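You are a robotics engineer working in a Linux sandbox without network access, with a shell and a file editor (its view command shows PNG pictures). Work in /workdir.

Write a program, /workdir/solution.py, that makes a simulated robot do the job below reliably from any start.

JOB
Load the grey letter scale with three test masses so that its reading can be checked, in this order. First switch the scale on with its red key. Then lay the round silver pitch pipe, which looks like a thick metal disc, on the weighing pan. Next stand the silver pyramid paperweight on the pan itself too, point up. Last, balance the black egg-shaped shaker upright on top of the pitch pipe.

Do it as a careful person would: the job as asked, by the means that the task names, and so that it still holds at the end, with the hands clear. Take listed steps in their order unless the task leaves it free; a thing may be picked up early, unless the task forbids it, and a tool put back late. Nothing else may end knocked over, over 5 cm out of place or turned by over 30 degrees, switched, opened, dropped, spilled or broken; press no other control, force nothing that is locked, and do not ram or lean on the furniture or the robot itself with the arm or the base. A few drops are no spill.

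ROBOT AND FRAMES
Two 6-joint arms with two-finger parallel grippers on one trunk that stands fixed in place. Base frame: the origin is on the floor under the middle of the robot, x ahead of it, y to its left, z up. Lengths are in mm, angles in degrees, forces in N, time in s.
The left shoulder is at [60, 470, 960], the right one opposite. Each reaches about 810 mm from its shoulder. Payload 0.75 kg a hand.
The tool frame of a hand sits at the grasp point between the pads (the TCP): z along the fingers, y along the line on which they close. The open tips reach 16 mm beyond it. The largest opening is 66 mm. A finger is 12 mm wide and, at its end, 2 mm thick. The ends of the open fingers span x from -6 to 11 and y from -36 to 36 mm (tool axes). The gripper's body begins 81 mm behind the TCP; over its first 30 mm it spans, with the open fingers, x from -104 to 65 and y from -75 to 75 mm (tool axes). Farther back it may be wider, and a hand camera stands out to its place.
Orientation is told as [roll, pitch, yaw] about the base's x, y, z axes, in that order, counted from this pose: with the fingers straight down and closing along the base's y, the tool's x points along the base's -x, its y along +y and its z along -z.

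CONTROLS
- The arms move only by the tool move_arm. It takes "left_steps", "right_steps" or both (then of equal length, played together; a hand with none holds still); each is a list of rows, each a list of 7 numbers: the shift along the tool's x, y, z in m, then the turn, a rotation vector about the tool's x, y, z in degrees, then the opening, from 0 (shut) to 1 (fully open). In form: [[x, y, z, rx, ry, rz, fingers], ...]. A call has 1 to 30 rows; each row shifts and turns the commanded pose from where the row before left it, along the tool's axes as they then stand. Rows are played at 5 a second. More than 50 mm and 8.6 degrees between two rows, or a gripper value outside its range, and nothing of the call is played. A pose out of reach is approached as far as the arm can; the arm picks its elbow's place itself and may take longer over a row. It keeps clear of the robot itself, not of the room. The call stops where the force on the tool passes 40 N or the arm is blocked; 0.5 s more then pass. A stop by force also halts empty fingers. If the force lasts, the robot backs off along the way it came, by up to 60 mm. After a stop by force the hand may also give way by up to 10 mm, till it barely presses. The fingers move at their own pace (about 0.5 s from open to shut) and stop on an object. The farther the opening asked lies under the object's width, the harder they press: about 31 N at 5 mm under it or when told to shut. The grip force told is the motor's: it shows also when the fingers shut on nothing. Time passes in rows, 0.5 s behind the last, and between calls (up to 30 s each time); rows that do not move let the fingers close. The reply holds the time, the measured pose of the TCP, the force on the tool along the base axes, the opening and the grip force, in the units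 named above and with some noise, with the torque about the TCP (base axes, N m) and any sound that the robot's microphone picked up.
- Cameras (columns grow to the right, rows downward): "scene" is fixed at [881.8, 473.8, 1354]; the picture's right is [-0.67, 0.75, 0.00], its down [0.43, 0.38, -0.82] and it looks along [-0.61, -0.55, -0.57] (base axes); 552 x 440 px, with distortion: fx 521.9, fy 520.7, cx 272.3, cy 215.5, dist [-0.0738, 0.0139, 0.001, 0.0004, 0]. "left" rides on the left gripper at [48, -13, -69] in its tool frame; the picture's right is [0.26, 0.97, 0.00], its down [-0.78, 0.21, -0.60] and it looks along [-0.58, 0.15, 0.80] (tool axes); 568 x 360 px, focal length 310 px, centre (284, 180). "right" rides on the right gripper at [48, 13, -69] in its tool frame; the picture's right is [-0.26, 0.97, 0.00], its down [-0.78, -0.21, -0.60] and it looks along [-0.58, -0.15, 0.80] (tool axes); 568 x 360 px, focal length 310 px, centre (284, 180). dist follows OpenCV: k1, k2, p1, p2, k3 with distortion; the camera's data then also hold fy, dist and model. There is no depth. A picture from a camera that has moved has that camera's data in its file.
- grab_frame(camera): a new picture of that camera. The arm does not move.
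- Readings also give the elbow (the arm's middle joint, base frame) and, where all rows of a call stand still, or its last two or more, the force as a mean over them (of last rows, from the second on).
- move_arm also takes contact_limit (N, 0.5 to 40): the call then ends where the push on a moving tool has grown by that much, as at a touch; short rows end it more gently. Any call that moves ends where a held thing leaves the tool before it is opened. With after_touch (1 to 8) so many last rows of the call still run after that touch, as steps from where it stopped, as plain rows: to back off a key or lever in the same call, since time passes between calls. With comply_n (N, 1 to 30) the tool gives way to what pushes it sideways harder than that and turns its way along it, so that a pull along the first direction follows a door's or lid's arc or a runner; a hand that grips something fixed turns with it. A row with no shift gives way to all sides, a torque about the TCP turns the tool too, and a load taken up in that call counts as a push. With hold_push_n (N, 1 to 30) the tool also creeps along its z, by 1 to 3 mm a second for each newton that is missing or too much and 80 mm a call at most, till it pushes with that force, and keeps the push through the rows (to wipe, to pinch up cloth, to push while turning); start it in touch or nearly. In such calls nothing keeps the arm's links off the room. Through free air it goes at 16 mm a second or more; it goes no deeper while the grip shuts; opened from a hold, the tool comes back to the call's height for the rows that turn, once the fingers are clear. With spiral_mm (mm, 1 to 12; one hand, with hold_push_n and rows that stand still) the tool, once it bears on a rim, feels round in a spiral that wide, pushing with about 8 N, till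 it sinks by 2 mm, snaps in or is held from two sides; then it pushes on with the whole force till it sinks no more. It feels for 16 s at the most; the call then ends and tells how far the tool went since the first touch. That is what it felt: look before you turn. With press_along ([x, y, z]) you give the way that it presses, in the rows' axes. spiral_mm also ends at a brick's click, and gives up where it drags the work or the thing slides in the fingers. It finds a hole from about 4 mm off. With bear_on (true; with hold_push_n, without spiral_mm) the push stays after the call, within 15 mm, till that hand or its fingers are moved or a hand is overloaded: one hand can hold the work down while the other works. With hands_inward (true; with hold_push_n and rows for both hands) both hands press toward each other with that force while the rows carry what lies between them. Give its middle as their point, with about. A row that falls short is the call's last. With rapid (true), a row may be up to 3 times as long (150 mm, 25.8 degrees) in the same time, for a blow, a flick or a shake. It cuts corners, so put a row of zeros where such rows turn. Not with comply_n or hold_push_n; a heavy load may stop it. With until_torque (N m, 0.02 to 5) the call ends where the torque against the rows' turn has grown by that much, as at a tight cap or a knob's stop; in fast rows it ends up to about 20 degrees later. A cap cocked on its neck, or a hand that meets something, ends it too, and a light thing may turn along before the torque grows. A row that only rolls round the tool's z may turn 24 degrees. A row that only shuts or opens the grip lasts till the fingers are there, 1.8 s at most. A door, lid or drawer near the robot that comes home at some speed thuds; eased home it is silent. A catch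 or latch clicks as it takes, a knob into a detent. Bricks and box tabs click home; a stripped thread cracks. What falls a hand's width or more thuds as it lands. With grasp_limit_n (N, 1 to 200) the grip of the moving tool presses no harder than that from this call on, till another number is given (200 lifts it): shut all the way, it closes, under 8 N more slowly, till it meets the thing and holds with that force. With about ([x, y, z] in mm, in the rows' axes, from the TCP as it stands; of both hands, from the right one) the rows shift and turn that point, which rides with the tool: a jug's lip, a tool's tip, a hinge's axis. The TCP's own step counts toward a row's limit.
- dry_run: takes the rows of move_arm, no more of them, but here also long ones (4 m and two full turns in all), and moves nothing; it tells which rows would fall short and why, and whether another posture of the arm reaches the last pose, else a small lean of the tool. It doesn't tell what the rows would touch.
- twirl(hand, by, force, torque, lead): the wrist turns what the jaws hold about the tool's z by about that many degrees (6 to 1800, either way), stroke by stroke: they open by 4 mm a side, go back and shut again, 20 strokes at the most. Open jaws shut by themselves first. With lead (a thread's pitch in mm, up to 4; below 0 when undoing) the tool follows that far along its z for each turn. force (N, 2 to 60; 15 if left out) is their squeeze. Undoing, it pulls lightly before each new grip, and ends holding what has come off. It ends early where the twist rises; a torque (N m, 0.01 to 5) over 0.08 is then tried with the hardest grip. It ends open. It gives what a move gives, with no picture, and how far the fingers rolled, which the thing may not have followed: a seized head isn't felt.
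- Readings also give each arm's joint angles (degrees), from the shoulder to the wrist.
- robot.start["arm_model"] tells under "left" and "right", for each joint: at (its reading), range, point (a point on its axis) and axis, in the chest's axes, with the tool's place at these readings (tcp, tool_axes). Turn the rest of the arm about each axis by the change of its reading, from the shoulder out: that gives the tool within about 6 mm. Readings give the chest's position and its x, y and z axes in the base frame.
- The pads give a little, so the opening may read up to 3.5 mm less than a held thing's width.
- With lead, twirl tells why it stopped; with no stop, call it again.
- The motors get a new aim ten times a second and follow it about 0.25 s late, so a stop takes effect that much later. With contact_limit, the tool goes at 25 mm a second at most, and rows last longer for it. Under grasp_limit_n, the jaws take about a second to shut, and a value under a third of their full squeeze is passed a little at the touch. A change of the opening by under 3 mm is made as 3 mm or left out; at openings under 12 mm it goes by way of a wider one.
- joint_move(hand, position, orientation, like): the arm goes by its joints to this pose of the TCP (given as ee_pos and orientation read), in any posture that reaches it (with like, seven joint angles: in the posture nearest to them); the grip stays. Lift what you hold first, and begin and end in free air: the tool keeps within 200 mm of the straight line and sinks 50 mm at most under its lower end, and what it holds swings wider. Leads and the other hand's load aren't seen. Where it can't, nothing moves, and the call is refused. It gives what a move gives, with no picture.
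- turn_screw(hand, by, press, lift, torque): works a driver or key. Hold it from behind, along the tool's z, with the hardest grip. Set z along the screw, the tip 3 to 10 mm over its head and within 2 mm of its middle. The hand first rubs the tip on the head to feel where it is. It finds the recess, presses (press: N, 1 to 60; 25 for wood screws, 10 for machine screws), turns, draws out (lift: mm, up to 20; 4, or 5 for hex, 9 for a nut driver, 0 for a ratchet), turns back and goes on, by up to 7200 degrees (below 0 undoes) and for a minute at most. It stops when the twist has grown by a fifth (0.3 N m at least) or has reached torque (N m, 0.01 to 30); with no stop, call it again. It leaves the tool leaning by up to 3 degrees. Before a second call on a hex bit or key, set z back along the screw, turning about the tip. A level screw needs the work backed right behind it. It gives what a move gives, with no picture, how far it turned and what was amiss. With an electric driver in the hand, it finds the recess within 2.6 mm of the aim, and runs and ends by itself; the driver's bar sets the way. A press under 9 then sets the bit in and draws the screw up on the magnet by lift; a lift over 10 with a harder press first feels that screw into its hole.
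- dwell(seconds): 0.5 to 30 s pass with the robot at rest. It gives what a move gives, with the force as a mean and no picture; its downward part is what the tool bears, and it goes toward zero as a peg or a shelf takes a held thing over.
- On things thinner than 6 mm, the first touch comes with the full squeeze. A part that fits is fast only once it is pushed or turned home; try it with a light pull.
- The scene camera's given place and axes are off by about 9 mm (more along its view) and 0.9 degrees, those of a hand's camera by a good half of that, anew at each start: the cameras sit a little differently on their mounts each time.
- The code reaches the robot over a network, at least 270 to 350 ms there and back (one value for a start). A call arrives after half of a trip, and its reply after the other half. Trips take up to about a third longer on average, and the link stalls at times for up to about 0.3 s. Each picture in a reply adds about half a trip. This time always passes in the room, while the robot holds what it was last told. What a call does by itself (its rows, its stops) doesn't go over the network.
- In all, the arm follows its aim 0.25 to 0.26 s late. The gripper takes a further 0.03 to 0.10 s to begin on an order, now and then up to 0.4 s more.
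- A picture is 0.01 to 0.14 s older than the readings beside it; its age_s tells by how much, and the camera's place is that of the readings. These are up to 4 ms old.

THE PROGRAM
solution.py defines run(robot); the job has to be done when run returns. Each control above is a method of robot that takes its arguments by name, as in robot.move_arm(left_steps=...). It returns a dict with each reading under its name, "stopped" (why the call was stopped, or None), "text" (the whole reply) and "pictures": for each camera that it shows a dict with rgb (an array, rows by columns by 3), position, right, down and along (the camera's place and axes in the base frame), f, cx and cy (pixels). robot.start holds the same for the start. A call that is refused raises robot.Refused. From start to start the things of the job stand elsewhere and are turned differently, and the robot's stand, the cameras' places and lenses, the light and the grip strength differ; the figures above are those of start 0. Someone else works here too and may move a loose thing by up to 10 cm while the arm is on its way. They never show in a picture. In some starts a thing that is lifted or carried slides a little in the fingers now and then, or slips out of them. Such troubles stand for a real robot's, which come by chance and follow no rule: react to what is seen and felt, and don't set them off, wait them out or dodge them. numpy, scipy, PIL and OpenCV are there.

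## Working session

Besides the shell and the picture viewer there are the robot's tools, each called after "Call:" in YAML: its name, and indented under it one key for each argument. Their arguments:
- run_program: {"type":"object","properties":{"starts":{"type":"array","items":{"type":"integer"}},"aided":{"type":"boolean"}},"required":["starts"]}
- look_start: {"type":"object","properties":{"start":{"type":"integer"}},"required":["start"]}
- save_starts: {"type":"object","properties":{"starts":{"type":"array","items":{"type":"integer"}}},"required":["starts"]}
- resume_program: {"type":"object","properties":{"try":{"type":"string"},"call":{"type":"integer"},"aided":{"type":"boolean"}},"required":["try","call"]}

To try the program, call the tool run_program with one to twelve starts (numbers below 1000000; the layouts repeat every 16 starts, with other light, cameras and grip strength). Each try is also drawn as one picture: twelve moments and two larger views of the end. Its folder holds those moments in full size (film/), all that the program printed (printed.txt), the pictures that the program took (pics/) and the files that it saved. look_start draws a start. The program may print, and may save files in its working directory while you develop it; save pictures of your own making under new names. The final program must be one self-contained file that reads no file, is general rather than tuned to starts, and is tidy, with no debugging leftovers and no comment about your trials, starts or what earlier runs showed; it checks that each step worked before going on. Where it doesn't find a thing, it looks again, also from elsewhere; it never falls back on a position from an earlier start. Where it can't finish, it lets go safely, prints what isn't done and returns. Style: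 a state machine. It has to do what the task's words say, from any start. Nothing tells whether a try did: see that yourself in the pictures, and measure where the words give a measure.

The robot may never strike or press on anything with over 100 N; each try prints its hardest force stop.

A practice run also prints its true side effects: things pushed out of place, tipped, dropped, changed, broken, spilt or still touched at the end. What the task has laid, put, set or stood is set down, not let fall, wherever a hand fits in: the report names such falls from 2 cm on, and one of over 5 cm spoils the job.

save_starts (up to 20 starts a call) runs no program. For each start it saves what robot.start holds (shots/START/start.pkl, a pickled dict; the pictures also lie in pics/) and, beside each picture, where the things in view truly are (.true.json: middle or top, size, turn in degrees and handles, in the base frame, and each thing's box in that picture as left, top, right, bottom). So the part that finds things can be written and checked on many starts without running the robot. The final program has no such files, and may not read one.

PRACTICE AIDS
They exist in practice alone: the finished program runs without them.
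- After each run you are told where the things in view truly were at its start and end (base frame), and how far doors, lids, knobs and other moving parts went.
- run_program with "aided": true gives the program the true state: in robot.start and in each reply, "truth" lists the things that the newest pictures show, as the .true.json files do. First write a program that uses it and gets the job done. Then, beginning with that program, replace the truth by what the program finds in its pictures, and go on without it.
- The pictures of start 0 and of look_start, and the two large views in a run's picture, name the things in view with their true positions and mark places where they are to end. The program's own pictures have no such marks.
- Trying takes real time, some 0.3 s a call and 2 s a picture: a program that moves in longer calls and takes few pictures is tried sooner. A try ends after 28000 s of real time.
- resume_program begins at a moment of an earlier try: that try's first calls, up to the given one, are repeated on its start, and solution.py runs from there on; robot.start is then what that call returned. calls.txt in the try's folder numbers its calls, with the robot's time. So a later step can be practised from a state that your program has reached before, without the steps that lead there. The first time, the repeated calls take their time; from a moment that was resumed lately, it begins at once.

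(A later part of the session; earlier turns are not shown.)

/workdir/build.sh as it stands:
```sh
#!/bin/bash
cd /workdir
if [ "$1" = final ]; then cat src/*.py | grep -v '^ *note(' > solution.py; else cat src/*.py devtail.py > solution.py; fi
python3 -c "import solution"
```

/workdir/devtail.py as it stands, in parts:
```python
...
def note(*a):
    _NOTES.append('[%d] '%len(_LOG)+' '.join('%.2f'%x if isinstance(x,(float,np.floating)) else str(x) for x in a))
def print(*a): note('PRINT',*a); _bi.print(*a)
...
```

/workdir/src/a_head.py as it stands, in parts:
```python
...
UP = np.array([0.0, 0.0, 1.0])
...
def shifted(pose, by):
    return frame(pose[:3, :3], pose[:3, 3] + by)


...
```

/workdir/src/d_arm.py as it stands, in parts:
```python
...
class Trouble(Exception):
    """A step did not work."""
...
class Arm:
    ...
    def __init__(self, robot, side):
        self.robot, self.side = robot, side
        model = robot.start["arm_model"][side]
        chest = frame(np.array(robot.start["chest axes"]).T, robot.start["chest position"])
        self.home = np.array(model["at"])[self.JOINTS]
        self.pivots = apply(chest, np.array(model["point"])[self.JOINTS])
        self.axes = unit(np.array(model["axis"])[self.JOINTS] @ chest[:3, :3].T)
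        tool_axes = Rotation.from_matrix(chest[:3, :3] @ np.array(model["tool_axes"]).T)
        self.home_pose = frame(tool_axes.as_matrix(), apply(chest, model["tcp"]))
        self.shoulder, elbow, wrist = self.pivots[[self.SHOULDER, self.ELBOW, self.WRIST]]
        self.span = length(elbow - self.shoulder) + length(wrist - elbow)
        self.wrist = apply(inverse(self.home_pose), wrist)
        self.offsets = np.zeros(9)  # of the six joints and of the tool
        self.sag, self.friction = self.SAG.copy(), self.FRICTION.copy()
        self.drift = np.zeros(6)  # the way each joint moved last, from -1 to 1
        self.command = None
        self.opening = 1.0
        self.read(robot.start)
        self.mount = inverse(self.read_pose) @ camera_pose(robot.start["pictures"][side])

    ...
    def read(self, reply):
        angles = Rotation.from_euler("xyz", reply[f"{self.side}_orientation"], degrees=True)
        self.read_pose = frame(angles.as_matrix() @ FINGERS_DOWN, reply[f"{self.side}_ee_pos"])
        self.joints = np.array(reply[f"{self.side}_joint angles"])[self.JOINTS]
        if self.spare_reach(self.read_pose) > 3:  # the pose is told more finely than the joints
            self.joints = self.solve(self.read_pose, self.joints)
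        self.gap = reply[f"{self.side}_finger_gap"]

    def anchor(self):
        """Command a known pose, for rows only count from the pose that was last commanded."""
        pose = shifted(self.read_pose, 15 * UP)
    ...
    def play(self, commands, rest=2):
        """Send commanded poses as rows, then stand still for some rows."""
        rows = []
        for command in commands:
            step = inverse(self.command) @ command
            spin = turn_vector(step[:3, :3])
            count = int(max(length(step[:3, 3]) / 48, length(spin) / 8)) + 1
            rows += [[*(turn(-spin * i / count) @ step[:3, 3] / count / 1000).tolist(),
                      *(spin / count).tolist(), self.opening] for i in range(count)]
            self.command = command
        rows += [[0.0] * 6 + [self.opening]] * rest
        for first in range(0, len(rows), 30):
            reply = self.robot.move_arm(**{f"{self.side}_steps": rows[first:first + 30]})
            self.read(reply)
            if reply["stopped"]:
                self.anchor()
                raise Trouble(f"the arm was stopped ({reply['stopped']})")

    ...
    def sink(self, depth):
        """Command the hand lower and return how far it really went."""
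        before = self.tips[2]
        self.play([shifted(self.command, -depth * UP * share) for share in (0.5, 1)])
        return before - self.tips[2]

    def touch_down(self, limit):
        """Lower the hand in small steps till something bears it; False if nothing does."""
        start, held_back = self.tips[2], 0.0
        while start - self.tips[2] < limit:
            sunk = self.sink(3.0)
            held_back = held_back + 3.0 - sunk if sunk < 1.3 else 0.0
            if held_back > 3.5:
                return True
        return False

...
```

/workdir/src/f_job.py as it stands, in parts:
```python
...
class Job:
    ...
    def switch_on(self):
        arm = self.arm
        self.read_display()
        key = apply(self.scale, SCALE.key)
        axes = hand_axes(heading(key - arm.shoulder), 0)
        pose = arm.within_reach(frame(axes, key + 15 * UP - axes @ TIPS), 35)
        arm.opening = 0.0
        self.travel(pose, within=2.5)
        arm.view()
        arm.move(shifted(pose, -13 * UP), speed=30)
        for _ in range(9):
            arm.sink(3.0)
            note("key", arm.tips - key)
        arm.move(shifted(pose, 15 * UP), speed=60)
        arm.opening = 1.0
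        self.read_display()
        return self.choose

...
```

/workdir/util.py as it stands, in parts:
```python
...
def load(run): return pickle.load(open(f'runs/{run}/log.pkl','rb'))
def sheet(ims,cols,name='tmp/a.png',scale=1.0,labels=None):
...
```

```bash
cd /workdir && cat > tmp/k.py <<'E'
import pickle,sys,numpy as np
np.set_printoptions(linewidth=200,suppress=True,precision=2)
d=pickle.load(open('runs/007_start7/log.pkl','rb'))
for i,(n,k,r,st) in enumerate(d['log']):
    if i>=17 and 'right_ee_pos' in r:
        print(i,n,r['time'],r['right_ee_pos'],st['cmd'][:3,3],r.get('right_mean force'),r['right_joint angles'], st['sag'][1], st['fr'][1])
E
python3 tmp/k.py; cat runs/007_start7/calls.txt | tail -20
```

```text
18 move_arm 32.5 [383.7, -208.6, 856.5] [ 384.09 -206.87  857.49] [0.98, 0.37, 5.67] [37.9, 20.5, 0.0, 102.6, 2.6, 55.8, -0.1] -1.2421452199408611 0.9112221673041953
20 move_arm 34.9 [383.6, -207.6, 843.5] [ 383.67 -206.5   844.12] [2.5, 1.38, 5.9] [37.9, 21.9, 0.0, 103.4, 2.9, 53.5, -0.1] -1.2004115012566317 0.9339860138592295
21 move_arm 36.5 [383.3, -207.7, 841.0] [ 383.67 -206.5   841.12] [2.11, 0.99, 7.33] [37.9, 22.1, 0.0, 103.6, 2.9, 53.1, -0.1] -1.2004115012566317 0.9339860138592295
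22 move_arm 38.1 [383.6, -207.9, 838.7] [ 383.67 -206.5   838.12] [0.74, 0.43, 9.43] [37.9, 22.4, 0.0, 103.6, 2.9, 52.8, -0.2] -1.2004115012566317 0.9339860138592295
23 move_arm 39.8 [383.7, -207.9, 838.6] [ 383.67 -206.5   835.12] [0.36, 0.44, 15.57] [37.9, 22.4, 0.0, 103.6, 2.9, 52.7, -0.2] -1.2004115012566317 0.9339860138592295
24 move_arm 41.4 [383.8, -207.9, 838.5] [ 383.67 -206.5   832.12] [1.59, 0.17, 22.46] [37.9, 22.4, 0.0, 103.8, 2.9, 52.5, -0.2] -1.2004115012566317 0.9339860138592295
25 move_arm 43.1 [384.0, -207.9, 838.4] [ 383.67 -206.5   829.12] [-1.31, -1.71, 27.29] [37.9, 22.3, 0.0, 103.9, 2.9, 52.3, -0.2] -1.2004115012566317 0.9339860138592295
26 move_arm 44.7 [384.1, -207.9, 838.3] [ 383.67 -206.5   826.12] [-3.1, -3.62, 33.43] [37.9, 22.3, 0.0, 103.9, 2.9, 52.1, -0.2] -1.2004115012566317 0.9339860138592295
27 move_arm 46.4 [384.1, -207.9, 838.0] [ 383.67 -206.5   823.12] [-4.95, -5.22, 38.38] [37.9, 22.3, 0.0, 104.0, 2.9, 52.0, -0.2] -1.2004115012566317 0.9339860138592295
28 move_arm 47.6 [384.4, -207.1, 839.0] [ 383.67 -206.5   820.12] None [37.9, 22.1, 0.0, 104.1, 2.9, 51.8, -0.2] -1.2004115012566317 0.9339860138592295
29 joint_move 48.7 [380.7, -209.8, 840.4] [ 383.67 -206.5   820.12] None [37.9, 22.1, 0.0, 103.7, 2.9, 53.8, -0.2] -1.2004115012566317 0.9339860138592295
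10 16.1 s move_arm
11 16.4 s grab_frame
12 18.6 s move_arm
13 18.9 s grab_frame
14 21.5 s move_arm
15 21.9 s grab_frame
16 29.3 s move_arm
17 29.7 s grab_frame
18 32.5 s move_arm
19 32.9 s grab_frame
20 34.9 s move_arm
21 36.5 s move_arm
22 38.1 s move_arm
23 39.8 s move_arm
24 41.4 s move_arm
25 43.1 s move_arm
26 44.7 s move_arm
27 46.4 s move_arm
28 47.6 s move_arm
29 48.7 s joint_move
```

```bash
cd /workdir && python3 - <<'E'
import pickle
d=pickle.load(open('runs/007_start7/log.pkl','rb'))
r=d['log'][22][2]; print({k:v for k,v in r.items() if k not in('truth','pictures','text') and not k.startswith(('left','chest'))})
import re
p='src/d_arm.py'; s=open(p).read()
s=s.replace('''        self.gap = reply[f"{self.side}_finger_gap"]
''','''        self.gap = reply[f"{self.side}_finger_gap"]
        self.push = reply.get(f"{self.side}_mean force", reply[f"{self.side}_force"])[2]
        self.clicked = "click" in reply["text"]
''')
s=s.replace('''                self.anchor()
                raise Trouble(f"the arm was stopped''','''                self.command = self.read_pose
                raise Trouble(f"the arm was stopped''')
s=s.replace('''            sunk = self.sink(3.0)
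            held_back = held_back + 3.0 - sunk if sunk < 1.3 else 0.0
            if held_back > 3.5:
                return True
''','''            sunk = self.sink(2.5)
            held_back = held_back + 2.5 - sunk if sunk < 1.2 else 0.0
            note("sunk", sunk, self.push)
            if held_back > 3.0:
                self.play([shifted(self.command, held_back * UP)], rest=0)
                return True
''')
open(p,'w').write(s)
p='src/f_job.py'; s=open(p).read()
s=s.replace('''            note("key", arm.tips - key)
''','''            note("key", arm.tips - key, arm.push)
            if arm.clicked:
                break
''')
open(p,'w').write(s)
E
./build.sh
```

```text
{'stopped': None, 'time': 38.1, 'right_ee_pos': [383.6, -207.9, 838.7], 'right_orientation': [2.4, -1.2, 36.2], 'right_force': [0.1, -0.5, 9.1], 'right_mean force': [0.74, 0.43, 9.43], 'right_moment': [-0.36, 0.36, 0.06], 'right_finger_gap': 0.0, 'right_grip_force': 24.3, 'right_joint angles': [37.9, 22.4, 0.0, 103.6, 2.9, 52.8, -0.2], 'right_elbow': [194.0, -366.0, 1215.1], "right joints allow a turn about the tool's z of": [170.0, -170.0], 'heard': 'click'}
```

Call:
run_program:
  starts: [7]
  aided: true

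```text
start 7: the program ran to its end; ended at 164 s after 106 calls; force stops 0; side effects: none; picture: runs/008_start7/film.png
truly, at the start (base frame, mm): letter scale power key middle [383.0, -213.0, 822.0], slid to -0.0 (shut 0.0, open 3.0); pitch pipe middle [278.0, -223.0, 806.0], turned -19.0 degrees; letter scale weighing pan top [416.0, -308.0, 831.0], turned 179.0 degrees; pyramid paperweight middle [558.0, -408.0, 834.0], turned -56.0 degrees; tall hand shaker middle [549.0, -138.0, 832.0], turned 89.0 degrees; letter scale pan middle [416.0, -308.0, 829.0], slid to -0.0 (shut -1.0, open 6.0); internet router pairing key middle [401.0, -500.0, 832.0], slid to -0.0 (shut 0.0, open 3.0); internet router power switch middle [400.0, -533.0, 835.0], turned to 24.0 degrees (shut 0.0, open 24.0); internet router right aerial middle [383.0, -607.0, 880.0], turned to 0.0 degrees (shut 0.0, open 80.0); letter scale middle [416.0, -283.0, 809.0], turned 179.0 degrees; letter scale tare key middle [355.0, -212.0, 822.0], slid to -0.0 (shut 0.0, open 3.0); letter scale cord middle [305.0, -557.0, 815.0]; internet router middle [470.0, -545.0, 814.0], turned 179.0 degrees; letter scale plug middle [286.0, -685.0, 928.0], turned 179.0 degrees; internet router left aerial middle [553.0, -611.0, 880.0], turned to 0.0 degrees (shut 0.0, open 80.0); internet router cord middle [557.0, -660.0, 820.0]
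truly, at the end (base frame, mm): letter scale power key middle [383.0, -212.0, 822.0], slid to -0.0 (shut 0.0, open 3.0); pitch pipe middle [375.0, -284.0, 839.0], turned -5.0 degrees; letter scale weighing pan top [416.0, -308.0, 831.0], turned 179.0 degrees; pyramid paperweight middle [459.0, -308.0, 867.0], turned -53.0 degrees; tall hand shaker middle [375.0, -283.0, 881.0], turned 86.0 degrees; letter scale pan middle [416.0, -308.0, 829.0], slid to 0.8 (shut -1.0, open 6.0); letter scale tare key middle [355.0, -212.0, 822.0], slid to -0.0 (shut 0.0, open 3.0); letter scale middle [416.0, -283.0, 809.0], turned 179.0 degrees; internet router pairing key middle [401.0, -500.0, 832.0], slid to -0.0 (shut 0.0, open 3.0); internet router power switch middle [400.0, -533.0, 835.0], turned to 24.0 degrees (shut 0.0, open 24.0); internet router right aerial middle [383.0, -607.0, 880.0], turned to 0.0 degrees (shut 0.0, open 80.0); letter scale cord middle [305.0, -556.0, 815.0]; letter scale plug middle [286.0, -685.0, 928.0], turned 179.0 degrees; internet router middle [470.0, -545.0, 814.0], turned 179.0 degrees; book middle [332.0, -543.0, 1507.0], turned 178.0 degrees; internet router left aerial middle [553.0, -611.0, 880.0], turned to 0.0 degrees (shut 0.0, open 80.0)
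truly, parts that move: letter scale power key slides from 0 (shut) to 3 (open) mm: -0 at the start, -0 to 3 on the way, -0 at the end; letter scale pan slides from -1 (shut) to 6 (open) mm: -0 at the start, -0 to 2.8 on the way, 0.8 at the end; internet router pairing key slides from 0 (shut) to 3 (open) mm: -0 at the start, -0 to -0 on the way, -0 at the end; internet router power switch turns from 0 (shut) to 24 (open) degrees: 24 at the start, 24 to 24 on the way, 24 at the end; internet router right aerial turns from 0 (shut) to 80 (open) degrees: 0 at the start, 0 to 0 on the way, 0 at the end; letter scale tare key slides from 0 (shut) to 3 (open) mm: -0 at the start, -0 to -0 on the way, -0 at the end; internet router left aerial turns from 0 (shut) to 80 (open) degrees: 0 at the start, 0 to 0 on the way, 0 at the end; counter right top drawer slides from 0 (shut) to 360 (open) mm: 0 at the start, 0 to 0 on the way, 0 at the end
```

```bash
cd /workdir && cat runs/008_start7/notes.txt | tail -n +10
```

```text
[16] dict_values([array([ 42., -22.,   0.]), array([-42.,   0.,   0.])])
[18] display 1.00 [ 0.1 -0.3 -0.3] 0.02
[22] key [-1.5  0.3 -1.1] 7.56
[23] TEXT ['heard: click']
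[23] key [-1.1  0.1 -2.3] 11.43
[26] display 1.00 [ 0.1 -0.  -0.4] 1.02
[26] grasp pitch pipe 74.62 0 17.96
[29] seen 0.88 [-1.9 -0.3 -0.6]
[31] fine 0.91 [ 0.2 -0.3 -0.2]
[31] off 0.68
[32] down [ 0.1 -0.7  0.2]
[33] sunk 2.01 8.91
[34] sunk 0.12 16.49
[35] sunk 0.11 26.48
[36] True [ 0.6 -0.2 -1.9]
[38] gap 58.30 [ 0.2  0.1 -1.9]
[39] held 0.78 [ 4.2 -0.1 16. ] 0.31
[41] hold 58.30 0.75 [-0.  0.  0.] [-0.   0.  -0.1] [ 278.  -226.5  847.5]
[43] hold 58.10 0.66 [ 0.3  1.  -0.4] [-3.5  0.2 -2.9] [ 371.9 -290.9  846.4]
[44] place [ 0.1 -0.5 -0. ]
[45] sunk 1.34 9.74
[46] sunk 0.60 12.08
[47] sunk 0.83 14.63
[48] True [ 0.6 -0.1 -2.8]
[49] hold 58.10 0.59 [0.2 0.2 0. ] [-0.7  0.4 -3. ] [ 373.9 -290.5  830.4]
[50] open [-0.6  1.6 -2.8]
[53] placed 0.61 [0.2 0.3 0.1]
[53] grasp paperweight 91.15 0 17.55
[56] seen 0.92 [ 2.5 -0.6  3.9]
[58] fine 0.85 [-0.2  0.   0.7]
[58] off -0.05
[59] down [-0.2  0.3  0.1]
[60] sunk 2.91 5.51
[61] sunk 1.80 6.17
[62] sunk -0.00 8.90
[63] sunk 0.32 15.73
[64] True [ 0.4  0.4 -4.8]
[66] gap 53.70 [-0.   2.  -4.8]
[67] held 0.93 [ 4.6  0.  11.6] 0.81
[70] hold 53.70 0.92 [-0.1 -0.  -0.1] [ 0.2 -0.3 -0.1] [ 554.2 -414.7  842.9]
[72] hold 53.70 0.82 [-1.   0.   0.6] [-0.5  0.4  0. ] [ 458.5 -316.1  848.1]
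[73] place [0.7 0.1 3.6]
[74] sunk 0.71 9.81
[75] sunk 0.83 12.31
[76] True [1.  0.2 2.1]
[77] hold 53.50 0.85 [-1.1 -0.1  0.7] [-0.6  0.6  0.2] [ 458.7 -315.5  834.6]
[78] open [ 2.1 -2.1  2. ]
[81] placed 0.51 [-0.8  2.   0.3]
[81] grasp shaker 24.86 9 33.47
[84] seen 0.90 [ 0.7 -0.   3.4]
[86] fine 0.81 [ 0.1  0.1 -0. ]
[86] off 0.48
[87] down [ 0.5 -1.5 -0.1]
[89] gap 53.20 [ 0.6 -1.4 -0.1]
[90] held 0.70 [ 7.1  0.6 26.2] 0.56
[93] hold 53.20 0.73 [-1.9 -0.2  0. ] [ 0.4 -4.7  3.3] [ 551.5 -147.3  860.1]
[96] hold 53.20 0.77 [-1.8 -0.2  0.1] [ 0.3 -4.1  2.4] [ 376.1 -289.1  865.5]
[97] place [-0.   0.5  1.3]
[98] sunk 1.12 11.08
[99] sunk 0.62 13.25
[100] True [ 1.1  0.8 -0.4]
[101] hold 53.00 0.76 [-1.4 -0.1  0.4] [ 0.5 -2.9  3.4] [ 376.2 -288.8  848.7]
[102] open [ 0.3  0.4 -1.6]
[105] placed 0.87 [0.8 1.5 1.7]
```

View /workdir/runs/008_start7/film.png

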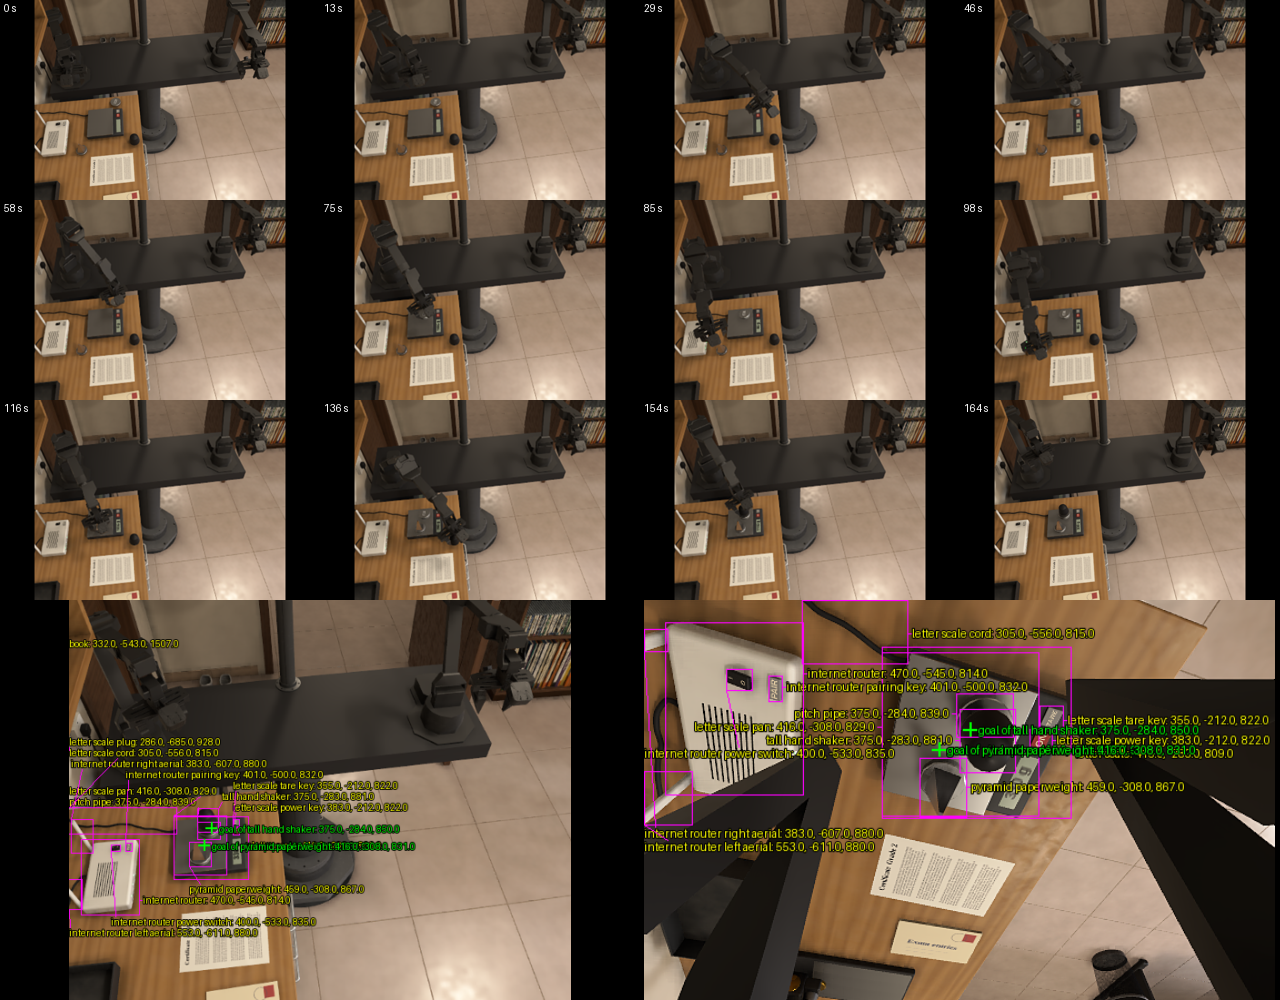

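Call:
run_program:
  starts: [0,6,8,10]
  aided: true

```text
start 0: the program ran to its end; ended at 176 s after 111 calls; force stops 0; side effects: none; picture: runs/009_start0/film.png
truly, at the start (base frame, mm): letter scale power key middle [452.0, 77.0, 828.0], slid to -0.0 (shut 0.0, open 3.0); pitch pipe middle [378.0, -20.0, 812.0], turned 40.0 degrees; letter scale weighing pan top [542.0, 30.0, 837.0], turned -138.0 degrees; pyramid paperweight middle [653.0, 121.0, 840.0], turned -161.0 degrees; tall hand shaker middle [509.0, 249.0, 838.0], turned -66.0 degrees; letter scale tare key middle [431.0, 59.0, 828.0], slid to -0.0 (shut 0.0, open 3.0); letter scale pan middle [542.0, 30.0, 835.0], slid to -0.0 (shut -1.0, open 6.0); letter scale middle [525.0, 49.0, 815.0], turned -138.0 degrees; internet router pairing key middle [663.0, -119.0, 838.0], slid to -0.0 (shut 0.0, open 3.0); letter scale cord middle [632.0, -226.0, 820.0]; internet router power switch middle [685.0, -144.0, 841.0], turned to 24.0 degrees (shut 0.0, open 24.0); paper shredder start key middle [227.0, -293.0, 686.0], slid to -0.0 (shut 0.0, open 3.0); internet router right aerial middle [724.0, -209.0, 886.0], turned to 0.0 degrees (shut 0.0, open 80.0)
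truly, at the end (base frame, mm): letter scale power key middle [453.0, 77.0, 828.0], slid to -0.0 (shut 0.0, open 3.0); pitch pipe middle [497.0, 17.0, 844.0], turned 50.0 degrees; letter scale weighing pan top [542.0, 30.0, 836.0], turned -138.0 degrees; pyramid paperweight middle [556.0, 78.0, 872.0], turned -144.0 degrees; tall hand shaker middle [499.0, 19.0, 886.0], turned -85.0 degrees; letter scale tare key middle [432.0, 58.0, 828.0], slid to -0.0 (shut 0.0, open 3.0); paper shredder start key middle [227.0, -293.0, 686.0], slid to -0.0 (shut 0.0, open 3.0); paper shredder power switch middle [175.0, -340.0, 689.0], turned to -0.0 degrees (shut 0.0, open 24.0)
truly, parts that move: letter scale power key slides from 0 (shut) to 3 (open) mm: -0 at the start, -0 to 2.3 on the way, -0 at the end; letter scale tare key slides from 0 (shut) to 3 (open) mm: -0 at the start, -0 to -0 on the way, -0 at the end; letter scale pan slides from -1 (shut) to 6 (open) mm: -0 at the start, -0 to 3.5 on the way, 0.8 at the end; internet router pairing key slides from 0 (shut) to 3 (open) mm: -0 at the start, -0 to -0 on the way, -0 at the end; internet router power switch turns from 0 (shut) to 24 (open) degrees: 24 at the start, 24 to 24 on the way, 24 at the end; paper shredder start key slides from 0 (shut) to 3 (open) mm: -0 at the start, -0 to -0 on the way, -0 at the end; internet router right aerial turns from 0 (shut) to 80 (open) degrees: 0 at the start, 0 to 0 on the way, 0 at the end; paper shredder power switch turns from 0 (shut) to 24 (open) degrees: -0 at the start, -0 to -0 on the way, -0 at the end

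start 6: the program ran to its end; ended at 120 s after 72 calls; force stops 0; side effects: none; picture: runs/009_start6/film.png
truly, at the start (base frame, mm): letter scale power key middle [470.0, 47.0, 824.0], slid to -0.0 (shut 0.0, open 3.0); pitch pipe middle [318.0, 20.0, 808.0], turned -138.0 degrees; letter scale weighing pan top [560.0, 1.0, 833.0], turned -137.0 degrees; pyramid paperweight middle [655.0, 94.0, 836.0], turned -133.0 degrees; tall hand shaker middle [492.0, 180.0, 834.0], turned -106.0 degrees; letter scale tare key middle [450.0, 28.0, 824.0], slid to -0.0 (shut 0.0, open 3.0); letter scale pan middle [560.0, 1.0, 831.0], slid to -0.0 (shut -1.0, open 6.0); letter scale middle [543.0, 19.0, 811.0], turned -137.0 degrees
truly, at the end (base frame, mm): letter scale power key middle [470.0, 47.0, 824.0], slid to -0.0 (shut 0.0, open 3.0); pitch pipe middle [515.0, -13.0, 841.0], turned -125.0 degrees; letter scale weighing pan top [560.0, 1.0, 833.0], turned -137.0 degrees; pyramid paperweight middle [692.0, 49.0, 836.0], turned -129.0 degrees; tall hand shaker middle [492.0, 180.0, 834.0], turned -106.0 degrees; letter scale pan middle [560.0, 1.0, 831.0], slid to 0.2 (shut -1.0, open 6.0); letter scale middle [543.0, 19.0, 811.0], turned -137.0 degrees; certificate middle [713.0, 219.0, 801.0], its own corners [[696.0, 346.0, 801.0], [587.0, 246.0, 801.0], [729.0, 92.0, 801.0], [838.0, 192.0, 801.0]], 100% lying open; letter scale tare key middle [449.0, 28.0, 824.0], slid to -0.0 (shut 0.0, open 3.0); internet router pairing key middle [684.0, -146.0, 834.0], slid to -0.0 (shut 0.0, open 3.0); internet router middle [765.0, -129.0, 816.0], turned -137.0 degrees; counter right top drawer middle [644.0, 124.0, 621.0], slid to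 0.0 (shut 0.0, open 360.0); internet router power switch middle [707.0, -170.0, 837.0], turned to 24.0 degrees (shut 0.0, open 24.0); outgoing letter middle [817.0, 371.0, 803.0], turned 135.0 degrees; internet router right aerial middle [747.0, -235.0, 882.0], turned to 0.0 degrees (shut 0.0, open 80.0); letter scale cord middle [656.0, -253.0, 817.0]
truly, parts that move: letter scale power key slides from 0 (shut) to 3 (open) mm: -0 at the start, -0 to 3 on the way, -0 at the end; letter scale tare key slides from 0 (shut) to 3 (open) mm: -0 at the start, -0 to -0 on the way, -0 at the end; letter scale pan slides from -1 (shut) to 6 (open) mm: -0 at the start, -0 to 0.9 on the way, 0.2 at the end; paper shredder start key slides from 0 (shut) to 3 (open) mm: -0 at the start, -0 to -0 on the way, -0 at the end; paper shredder power switch turns from 0 (shut) to 24 (open) degrees: -0 at the start, -0 to -0 on the way, -0 at the end; internet router pairing key slides from 0 (shut) to 3 (open) mm: -0 at the start, -0 to -0 on the way, -0 at the end; internet router power switch turns from 0 (shut) to 24 (open) degrees: 24 at the start, 24 to 24 on the way, 24 at the end; counter right top drawer slides from 0 (shut) to 360 (open) mm: 0 at the start, 0 to 0 on the way, 0 at the end
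Traceback (most recent call last):
  File "solution.py", line 1106, in run
    try: j.run()
         ~~~~~^^
  File "solution.py", line 1069, in run
    state = state()
  File "solution.py", line 1045, in carry
    self.check_hold()
    ~~~~~~~~~~~~~~~^^
  File "solution.py", line 1037, in check_hold
    raise Trouble("dropped")
<run_path>.Trouble: dropped

start 8: the program ran to its end; ended at 169 s after 104 calls; force stops 0; side effects: none; picture: runs/009_start8/film.png
truly, at the start (base frame, mm): letter scale power key middle [409.0, 112.0, 820.0], slid to -0.0 (shut 0.0, open 3.0); pitch pipe middle [396.0, -24.0, 804.0], turned 122.0 degrees; letter scale weighing pan top [502.0, 73.0, 829.0], turned -133.0 degrees; pyramid paperweight middle [623.0, 159.0, 832.0], turned -115.0 degrees; tall hand shaker middle [551.0, 209.0, 830.0], turned 69.0 degrees; letter scale tare key middle [390.0, 92.0, 820.0], slid to -0.0 (shut 0.0, open 3.0); letter scale pan middle [502.0, 73.0, 827.0], slid to -0.0 (shut -1.0, open 6.0); letter scale middle [484.0, 90.0, 807.0], turned -133.0 degrees; internet router pairing key middle [636.0, -65.0, 830.0], slid to -0.0 (shut 0.0, open 3.0); letter scale cord middle [615.0, -174.0, 813.0]; internet router power switch middle [661.0, -87.0, 833.0], turned to 24.0 degrees (shut 0.0, open 24.0); paper shredder start key middle [218.0, -277.0, 678.0], slid to -0.0 (shut 0.0, open 3.0); certificate middle [638.0, 301.0, 797.0], its own corners [[613.0, 427.0, 797.0], [511.0, 319.0, 797.0], [664.0, 175.0, 797.0], [766.0, 283.0, 797.0]], 100% lying open; internet router right aerial middle [705.0, -149.0, 878.0], turned to 0.0 degrees (shut 0.0, open 80.0); paper shredder feed lid middle [372.0, -338.0, 683.0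], turned to -0.0 degrees (shut 0.0, open 95.0); letter scale plug middle [699.0, -273.0, 926.0], turned -133.0 degrees
truly, at the end (base frame, mm): letter scale power key middle [409.0, 112.0, 820.0], slid to -0.0 (shut 0.0, open 3.0); pitch pipe middle [458.0, 57.0, 836.0], turned 178.0 degrees; letter scale weighing pan top [502.0, 73.0, 828.0], turned -133.0 degrees; pyramid paperweight middle [531.0, 102.0, 864.0], turned -143.0 degrees; tall hand shaker middle [458.0, 56.0, 878.0], turned -9.0 degrees; letter scale tare key middle [390.0, 92.0, 820.0], slid to -0.0 (shut 0.0, open 3.0); paper shredder start key middle [218.0, -277.0, 678.0], slid to -0.0 (shut 0.0, open 3.0); paper shredder power switch middle [170.0, -328.0, 681.0], turned to -0.0 degrees (shut 0.0, open 24.0); paper shredder plug middle [468.0, -523.0, 856.0], turned -133.0 degrees; letter scale middle [484.0, 90.0, 807.0], turned -133.0 degrees
truly, parts that move: letter scale power key slides from 0 (shut) to 3 (open) mm: -0 at the start, -0 to 2.8 on the way, -0 at the end; letter scale tare key slides from 0 (shut) to 3 (open) mm: -0 at the start, -0 to -0 on the way, -0 at the end; letter scale pan slides from -1 (shut) to 6 (open) mm: -0 at the start, -0 to 2.1 on the way, 0.8 at the end; internet router pairing key slides from 0 (shut) to 3 (open) mm: -0 at the start, -0 to -0 on the way, -0 at the end; internet router power switch turns from 0 (shut) to 24 (open) degrees: 24 at the start, 24 to 24 on the way, 24 at the end; paper shredder start key slides from 0 (shut) to 3 (open) mm: -0 at the start, -0 to -0 on the way, -0 at the end; internet router right aerial turns from 0 (shut) to 80 (open) degrees: 0 at the start, 0 to 0 on the way, 0 at the end; paper shredder feed lid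 turns from 0 (shut) to 95 (open) degrees: -0 at the start, -0 to -0 on the way, -0 at the end

start 10: the program ran to its end; ended at 168 s after 108 calls; force stops 0; side effects: shaker tipped; picture: runs/009_start10/film.png
truly, at the start (base frame, mm): letter scale power key middle [464.0, 117.0, 832.0], slid to -0.0 (shut 0.0, open 3.0); pitch pipe middle [416.0, 3.0, 816.0], turned 59.0 degrees; letter scale weighing pan top [555.0, 73.0, 841.0], turned -136.0 degrees; pyramid paperweight middle [664.0, 166.0, 844.0], turned 117.0 degrees; tall hand shaker middle [579.0, 256.0, 842.0], turned -13.0 degrees; letter scale tare key middle [444.0, 97.0, 832.0], slid to -0.0 (shut 0.0, open 3.0); letter scale middle [538.0, 91.0, 819.0], turned -136.0 degrees; letter scale pan middle [555.0, 73.0, 839.0], slid to -0.0 (shut -1.0, open 6.0); certificate middle [702.0, 295.0, 808.0], its own corners [[683.0, 422.0, 808.0], [576.0, 319.0, 808.0], [722.0, 168.0, 809.0], [829.0, 270.0, 808.0]], 100% lying open; paper shredder start key middle [255.0, -263.0, 690.0], slid to -0.0 (shut 0.0, open 3.0); paper shredder power switch middle [204.0, -311.0, 693.0], turned to -0.0 degrees (shut 0.0, open 24.0)
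truly, at the end (base frame, mm): letter scale power key middle [464.0, 117.0, 832.0], slid to -0.0 (shut 0.0, open 3.0); pitch pipe middle [511.0, 20.0, 848.0], turned 58.0 degrees; letter scale weighing pan top [555.0, 73.0, 840.0], turned -136.0 degrees; pyramid paperweight middle [586.0, 102.0, 876.0], turned 129.0 degrees; tall hand shaker middle [497.0, 74.0, 870.0], turned -63.0 degrees; letter scale tare key middle [444.0, 97.0, 832.0], slid to -0.0 (shut 0.0, open 3.0); paper shredder power switch middle [204.0, -311.0, 693.0], turned to -0.0 degrees (shut 0.0, open 24.0); paper shredder start key middle [255.0, -263.0, 690.0], slid to -0.0 (shut 0.0, open 3.0)
truly, parts that move: letter scale power key slides from 0 (shut) to 3 (open) mm: -0 at the start, -0 to 3 on the way, -0 at the end; letter scale tare key slides from 0 (shut) to 3 (open) mm: -0 at the start, -0 to -0 on the way, -0 at the end; letter scale pan slides from -1 (shut) to 6 (open) mm: -0 at the start, -0 to 3.2 on the way, 0.8 at the end; paper shredder start key slides from 0 (shut) to 3 (open) mm: -0 at the start, -0 to -0 on the way, -0 at the end; paper shredder power switch turns from 0 (shut) to 24 (open) degrees: -0 at the start, -0 to -0 on the way, -0 at the end; internet router pairing key slides from 0 (shut) to 3 (open) mm: -0 at the start, -0 to -0 on the way, -0 at the end; internet router power switch turns from 0 (shut) to 24 (open) degrees: 24 at the start, 24 to 24 on the way, 24 at the end; internet router right aerial turns from 0 (shut) to 80 (open) degrees: 0 at the start, 0 to 0 on the way, 0 at the end
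```

```bash
cd /workdir && for s in 6 10; do echo == $s; cat runs/009_start$s/notes.txt | grep -v -e '^ ' | tr '\n' ';' | sed 's/\[[0-9]*\] sunk//g; s/  */ /g'; echo; done
```

```text
== 6
[16] scale 0.98;[16] scale 0.99;[16] scale 0.99;[16] scale 0.99;[16] scale 1.00;[16] calib 1.00 [ 0.1 0.3 0.1 0.3 -0.9 2.2 -1.3 -0.2 -0. 9.4 4.1 11.6 0.4] 0.13;[16] pitch pipe 0.61 [322.4 17.5 796.1];[16] paperweight 0.91 [654.9 89.2 796.8];[16] shaker 0.93 [491.7 176.1 796.6];[16] dict_values([array([ 42., -22., 0.]), array([-42., -22., 0.])]);[18] display 0.98 [0.2 0.7 0.1] None;[24] key [ 0.7 -1.3 -0.1] 6.29;[25] TEXT ['heard: click'];[25] key [ 0.9 -1.3 -1.2] 6.90;[29] display 0.97 [-0.1 0.6 -0.2] None;[29] grasp pitch pipe 85.64 30 -59.88;[32] seen 0.87 [-2.3 3.8 0.2];[34] fine 0.73 [-0.8 0.7 0.8];[34] off -0.01;[35] down [-0. 0.2 -0.4]; 1.29 5.41; -0.01 7.49; -0.01 12.78;[39] True [ 0.9 -1.1 -1.7];[41] gap 58.00 [ 1.9 -1.1 -1.9];[42] held 0.90 [ 7.5 0.1 17.3] 0.91;[44] hold 58.00 0.90 [-0.1 0.1 0.2] [ 0. -0.1 0.1] [322. 21.4 841.8];[47] hold 58.00 0.80 [-0.4 0. 0.5] [-0.8 -0.2 -0.9] [516.8 -14.1 840.8];[48] place [-1.7 0.7 0.2]; 0.31 4.92; 0.46 6.56;[51] True [-0.7 -0.4 -0.5];[52] hold 58.00 0.69 [-3.8 0.6 3.2] [-2.1 -3.9 -4.5] [519.7 -16.8 827.9];[53] open [ 0.4 -0.3 -0.5];[56] placed 0.59 [-0.6 -0.3 -0.4];[56] grasp paperweight 220.42 42 -57.12;[59] seen 0.89 [6.9 0.3 1.6];[61] fine 0.25 [ 4.4 -4.7 -2.6];[61] off -1.54;[63] fine 0.24 [ 1.4 -1.5 -0.8];[63] off -0.61;[64] down [0.5 0.8 3. ]; 0.08 8.22; 0.20 9.34;[67] True [1.3 0.2 2.7];[69] gap 0.00 [-2.3 -4.7 2.9];[70] held 0.16 [10.8 4.6 17.9] 0.18;[73] hold 0.00 0.28 [ 2.3 1.4 -6.9] [0.7 0.6 6.1] [666.8 89.2 845.7];[73] PRINT Traceback (most recent call last):;<run_path>.Trouble: dropped;;
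== 10
[16] scale 0.95;[16] scale 0.97;[16] scale 0.00;[16] scale 0.00;[16] scale 0.00;[16] calib 0.99 [ 0. 0.1 0.2 -3.5 1.6 0.2 0. 0.2 -0.1 -8.3 13.5 -17.7 0.1] 0.10;[16] pitch pipe 0.87 [417.6 14.8 808.2];[16] paperweight 0.87 [663.7 177.3 808.4];[16] shaker 0.92 [577.1 267.7 808.1];[16] dict_values([array([ 42., -22., 0.]), array([-42., 0., 0.])]);[18] display 0.99 [-0.4 -0.8 -0. ] 0.02;[22] key [-0.5 -0.2 -1.1] 6.86;[23] TEXT ['heard: click'];[23] key [-0.5 -0.1 -2.9] 9.91;[26] display 0.99 [-0.3 -0.7 -0. ] 1.07;[26] grasp pitch pipe 79.86 12 -6.85;[29] seen 0.97 [-0.2 -2.9 0.2];[31] fine 0.96 [ 0.2 0.6 -0.6];[31] off 0.05;[32] down [ 1.2 -0.7 2. ]; 3.68 3.70; -0.09 7.08; 0.14 9.42;[36] True [ 2.5 -0.9 -1.7];[38] gap 58.10 [ 2.7 -0.6 -1.7];[39] held 0.96 [ 8.2 -0.2 16. ] 0.47;[43] hold 58.10 0.95 [ 0.2 -0.1 -0.3] [-0.2 0.4 0.2] [416.6 12.4 855.3];[45] hold 58.10 0.80 [-2.1 0.7 2.9] [-0.2 -0.9 0.1] [512.8 71.6 852.3];[46] place [1. 1.2 0.9]; 0.61 5.95; 1.71 8.63; 1.82 12.33; 0.02 13.12; 0.11 13.60;[52] True [ 2.3 -0.4 -3.4];[53] hold 58.00 0.69 [-2. 0.8 2.8] [-0.1 0.6 0.4] [515.2 70. 835.4];[54] open [ 0.9 -1.5 -2.7];[57] placed 0.67 [ 2.7 -0.1 0.3];[57] grasp paperweight 148.91 30 -47.59;[60] seen 0.91 [-1. 3.3 1.9];[62] fine 0.86 [-0.7 0.3 0.7];[62] off -0.90;[63] down [-1.3 0.8 -0.4]; 1.18 2.84; 0.31 3.92;[66] True [-1.2 0.4 -1.9];[68] gap 53.60 [-1.1 -0.1 -1.4];[69] held 0.84 [ 3.8 -0. 17.2] 0.41;[72] hold 53.60 0.78 [-0.3 -0.2 0.2] [ 0.3 -0.8 0.3] [663.2 180.2 856.6];[74] hold 53.60 0.76 [-0.2 -0.1 -0.1] [ 0.1 -0.7 0.3] [583.8 116.2 852.4];[75] place [-1.4 0.5 2.2]; 0.31 7.24; 0.11 8.40;[78] True [-0.3 -0.2 1.8];[79] hold 53.60 0.78 [-0.3 -0.2 0.2] [ 0.4 -0.9 0.4] [585.2 114.8 842.9];[80] open [-0.2 0. 1.6];[83] placed 0.76 [ 3. -1.7 0.7];[83] grasp shaker 30.96 15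 -6.37;[86] seen 0.89 [-3.3 1. 2.5];[88] fine 0.76 [ 0.6 0.1 -0.9];[88] off 2.18;[90] fine 0.78 [-0.2 -0.1 0.2];[90] off 0.37;[91] down [0.9 1.1 0.2];[93] gap 53.00 [1.8 1.1 0.2];[94] held 0.66 [10.3 -0.4 26.6] 0.51;[96] hold 42.20 0.13 [-1.6 0.8 0.3] [-3.1 -1.1 -7.2] [576.9 272.4 872.2];[98] hold 41.10 0.14 [-0.2 -1. 0.2] [1.9 1.9 0.4] [511.2 71.2 870.5];[99] place [ 1.1 -1. 4.7]; 0.62 11.06; 0.73 12.06;[102] True [ 1.7 -0.6 3.2];[103] hold 40.90 0.12 [ 2. -0.4 -1.1] [ 0.2 4.5 -1. ] [513.1 72. 861.1];[104] open [ 1.2 0.6 -2. ];[107] placed 0.30 [-19. 19.8 -0.2];
```

```bash
cd /workdir && cat > views.py <<'E'
# usage: views.py run firstcall lastcall [cols] [scale]
import sys
from util import *
d=load(sys.argv[1]); a,b=int(sys.argv[2]),int(sys.argv[3])
V=[v for v in d['views'] if a<=v['call']<=b]
g=lambda im:(255*(im/255.)**.7)
sheet([g(v['pic']['rgb']) for v in V],int(sys.argv[4]) if len(sys.argv)>4 else 3,scale=float(sys.argv[5]) if len(sys.argv)>5 else .8,labels=['%d %s'%(v['call'],v['by'][1]) for v in V])
E
python3 views.py 009_start6 55 64
```

```text
(no output)
```

View /workdir/tmp/a.png

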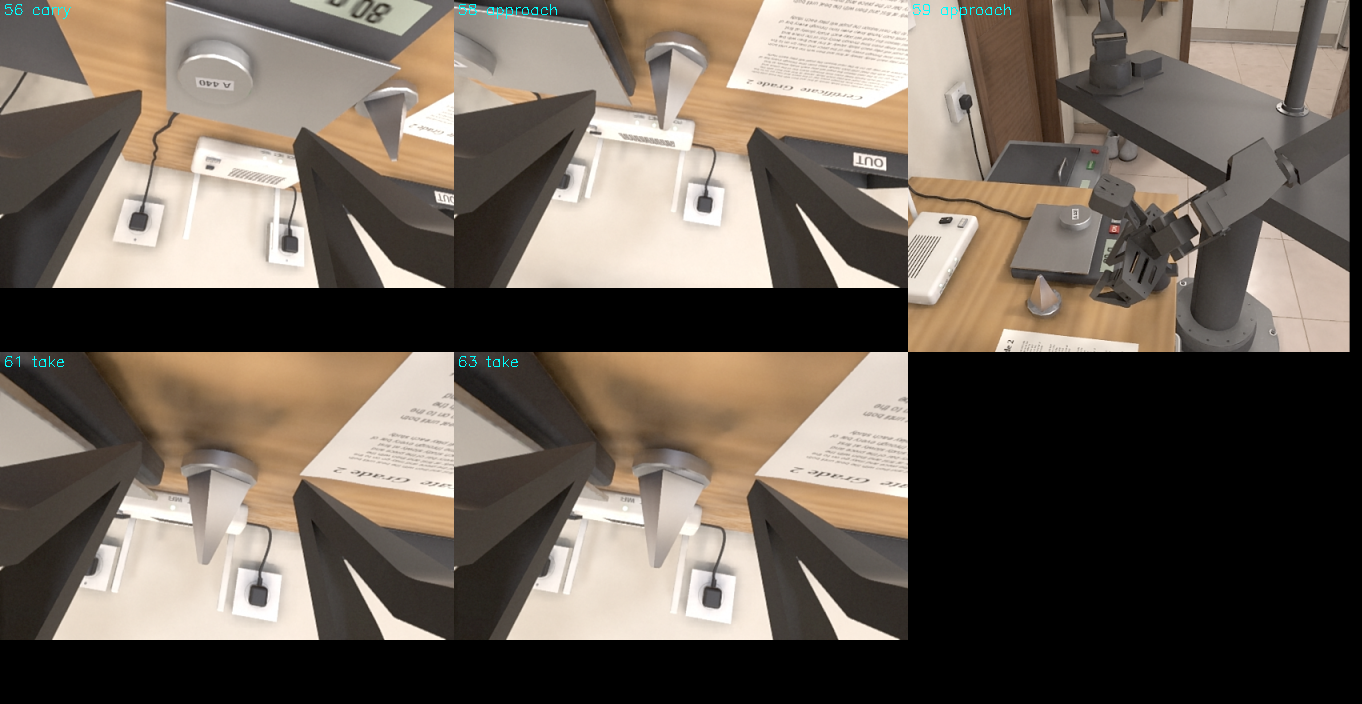

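```bash
cd /workdir && python3 views.py 009_start10 90 108 3 0.7; python3 - <<'E'
import pickle
d=pickle.load(open('runs/009_start10/log.pkl','rb'))
for i,(n,k,r,st) in enumerate(d['log']):
    if 88<=i<=107:
        T={t['name']:t for t in r.get('truth') or []}
        print(i,n,r.get('time'),r.get('left_ee_pos'),r.get('left_finger_gap'),r.get('left_grip_force'),[(T[k]['centre'],T[k].get('foot_top_z')) for k in ('tall hand shaker','pitch pipe') if k in T], r.get('heard'))
print(T.get('tall hand shaker'))
E
```

```text
88 move_arm 136.0 [570.2, 258.4, 866.2] 65.6 0.1 [([579.0, 256.0, 842.0], [808.0, 876.0]), ([512.0, 60.0, 848.0], [840.0, 856.0])] None
89 grab_frame None None None None [([579.0, 256.0, 842.0], [808.0, 876.0]), ([512.0, 60.0, 848.0], [840.0, 856.0])] None
90 move_arm 139.0 [580.1, 258.5, 840.2] 65.6 0.1 [([579.0, 256.0, 842.0], [808.0, 876.0]), ([512.0, 60.0, 848.0], [840.0, 856.0])] None
91 grab_frame None None None None [([579.0, 256.0, 842.0], [808.0, 876.0]), ([512.0, 60.0, 848.0], [840.0, 856.0])] None
92 move_arm 141.4 [581.0, 258.4, 840.1] 53.0 32.8 [([580.0, 257.0, 842.0], [808.0, 876.0]), ([512.0, 60.0, 848.0], [840.0, 856.0])] None
93 grab_frame None None None None [([580.0, 257.0, 842.0], [808.0, 876.0]), ([512.0, 60.0, 848.0], [840.0, 856.0])] None
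94 move_arm 144.6 [580.3, 259.9, 903.2] 42.2 32.7 [([576.0, 259.0, 870.0], [834.0, 907.0]), ([512.0, 60.0, 848.0], [840.0, 856.0])] None
95 grab_frame None None None None [([576.0, 259.0, 870.0], [834.0, 907.0]), ([512.0, 60.0, 848.0], [840.0, 856.0])] None
96 move_arm 149.8 [511.9, 57.8, 902.7] 41.1 28.8 [([499.0, 71.0, 873.0], [828.0, 919.0]), ([510.0, 26.0, 848.0], [840.0, 856.0])] None
97 grab_frame None None None None [([499.0, 71.0, 873.0], [828.0, 919.0]), ([510.0, 25.0, 848.0], [840.0, 856.0])] None
98 move_arm 152.1 [514.5, 56.7, 894.3] 41.0 28.7 [([500.0, 71.0, 868.0], [826.0, 910.0]), ([511.0, 21.0, 847.0], [839.0, 855.0])] None
99 move_arm 153.8 [514.9, 56.7, 893.7] 41.0 28.6 [([500.0, 71.0, 868.0], [826.0, 909.0]), ([511.0, 21.0, 846.0], [838.0, 854.0])] None
100 move_arm 155.4 [515.6, 56.2, 893.0] 40.9 28.8 [([501.0, 71.0, 868.0], [827.0, 908.0]), ([511.0, 20.0, 846.0], [838.0, 854.0])] None
101 move_arm 156.5 [515.2, 57.1, 892.9] 40.9 28.4 [([500.0, 72.0, 868.0], [827.0, 908.0]), ([511.0, 20.0, 846.0], [838.0, 854.0])] None
102 grab_frame None None None None [([500.0, 72.0, 868.0], [827.0, 908.0]), ([511.0, 20.0, 846.0], [838.0, 854.0])] None
103 move_arm 158.9 [514.7, 58.3, 887.6] 65.9 0.0 [([497.0, 74.0, 870.0], [828.0, 912.0]), ([511.0, 20.0, 848.0], [840.0, 856.0])] None
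104 move_arm 161.8 [496.1, 75.3, 970.2] 65.9 0.0 [([497.0, 74.0, 870.0], [828.0, 912.0]), ([511.0, 20.0, 848.0], [840.0, 856.0])] None
105 move_arm 163.2 [477.4, 92.3, 971.6] 65.9 0.1 [([497.0, 74.0, 870.0], [828.0, 912.0]), ([511.0, 20.0, 848.0], [840.0, 856.0])] None
106 grab_frame None None None None [([497.0, 74.0, 870.0], [828.0, 912.0]), ([511.0, 20.0, 848.0], [840.0, 856.0])] None
107 move_arm 167.6 [241.2, 296.0, 1118.0] 65.9 0.2 [([497.0, 74.0, 870.0], [828.0, 912.0]), ([511.0, 20.0, 848.0], [840.0, 856.0])] None
{'name': 'tall hand shaker', 'centre': [497.0, 74.0, 870.0], 'size': [55.0, 55.0, 68.0], 'yaw': -63.0, 'tilt': 67, 'foot_top_z': [828.0, 912.0]}
```

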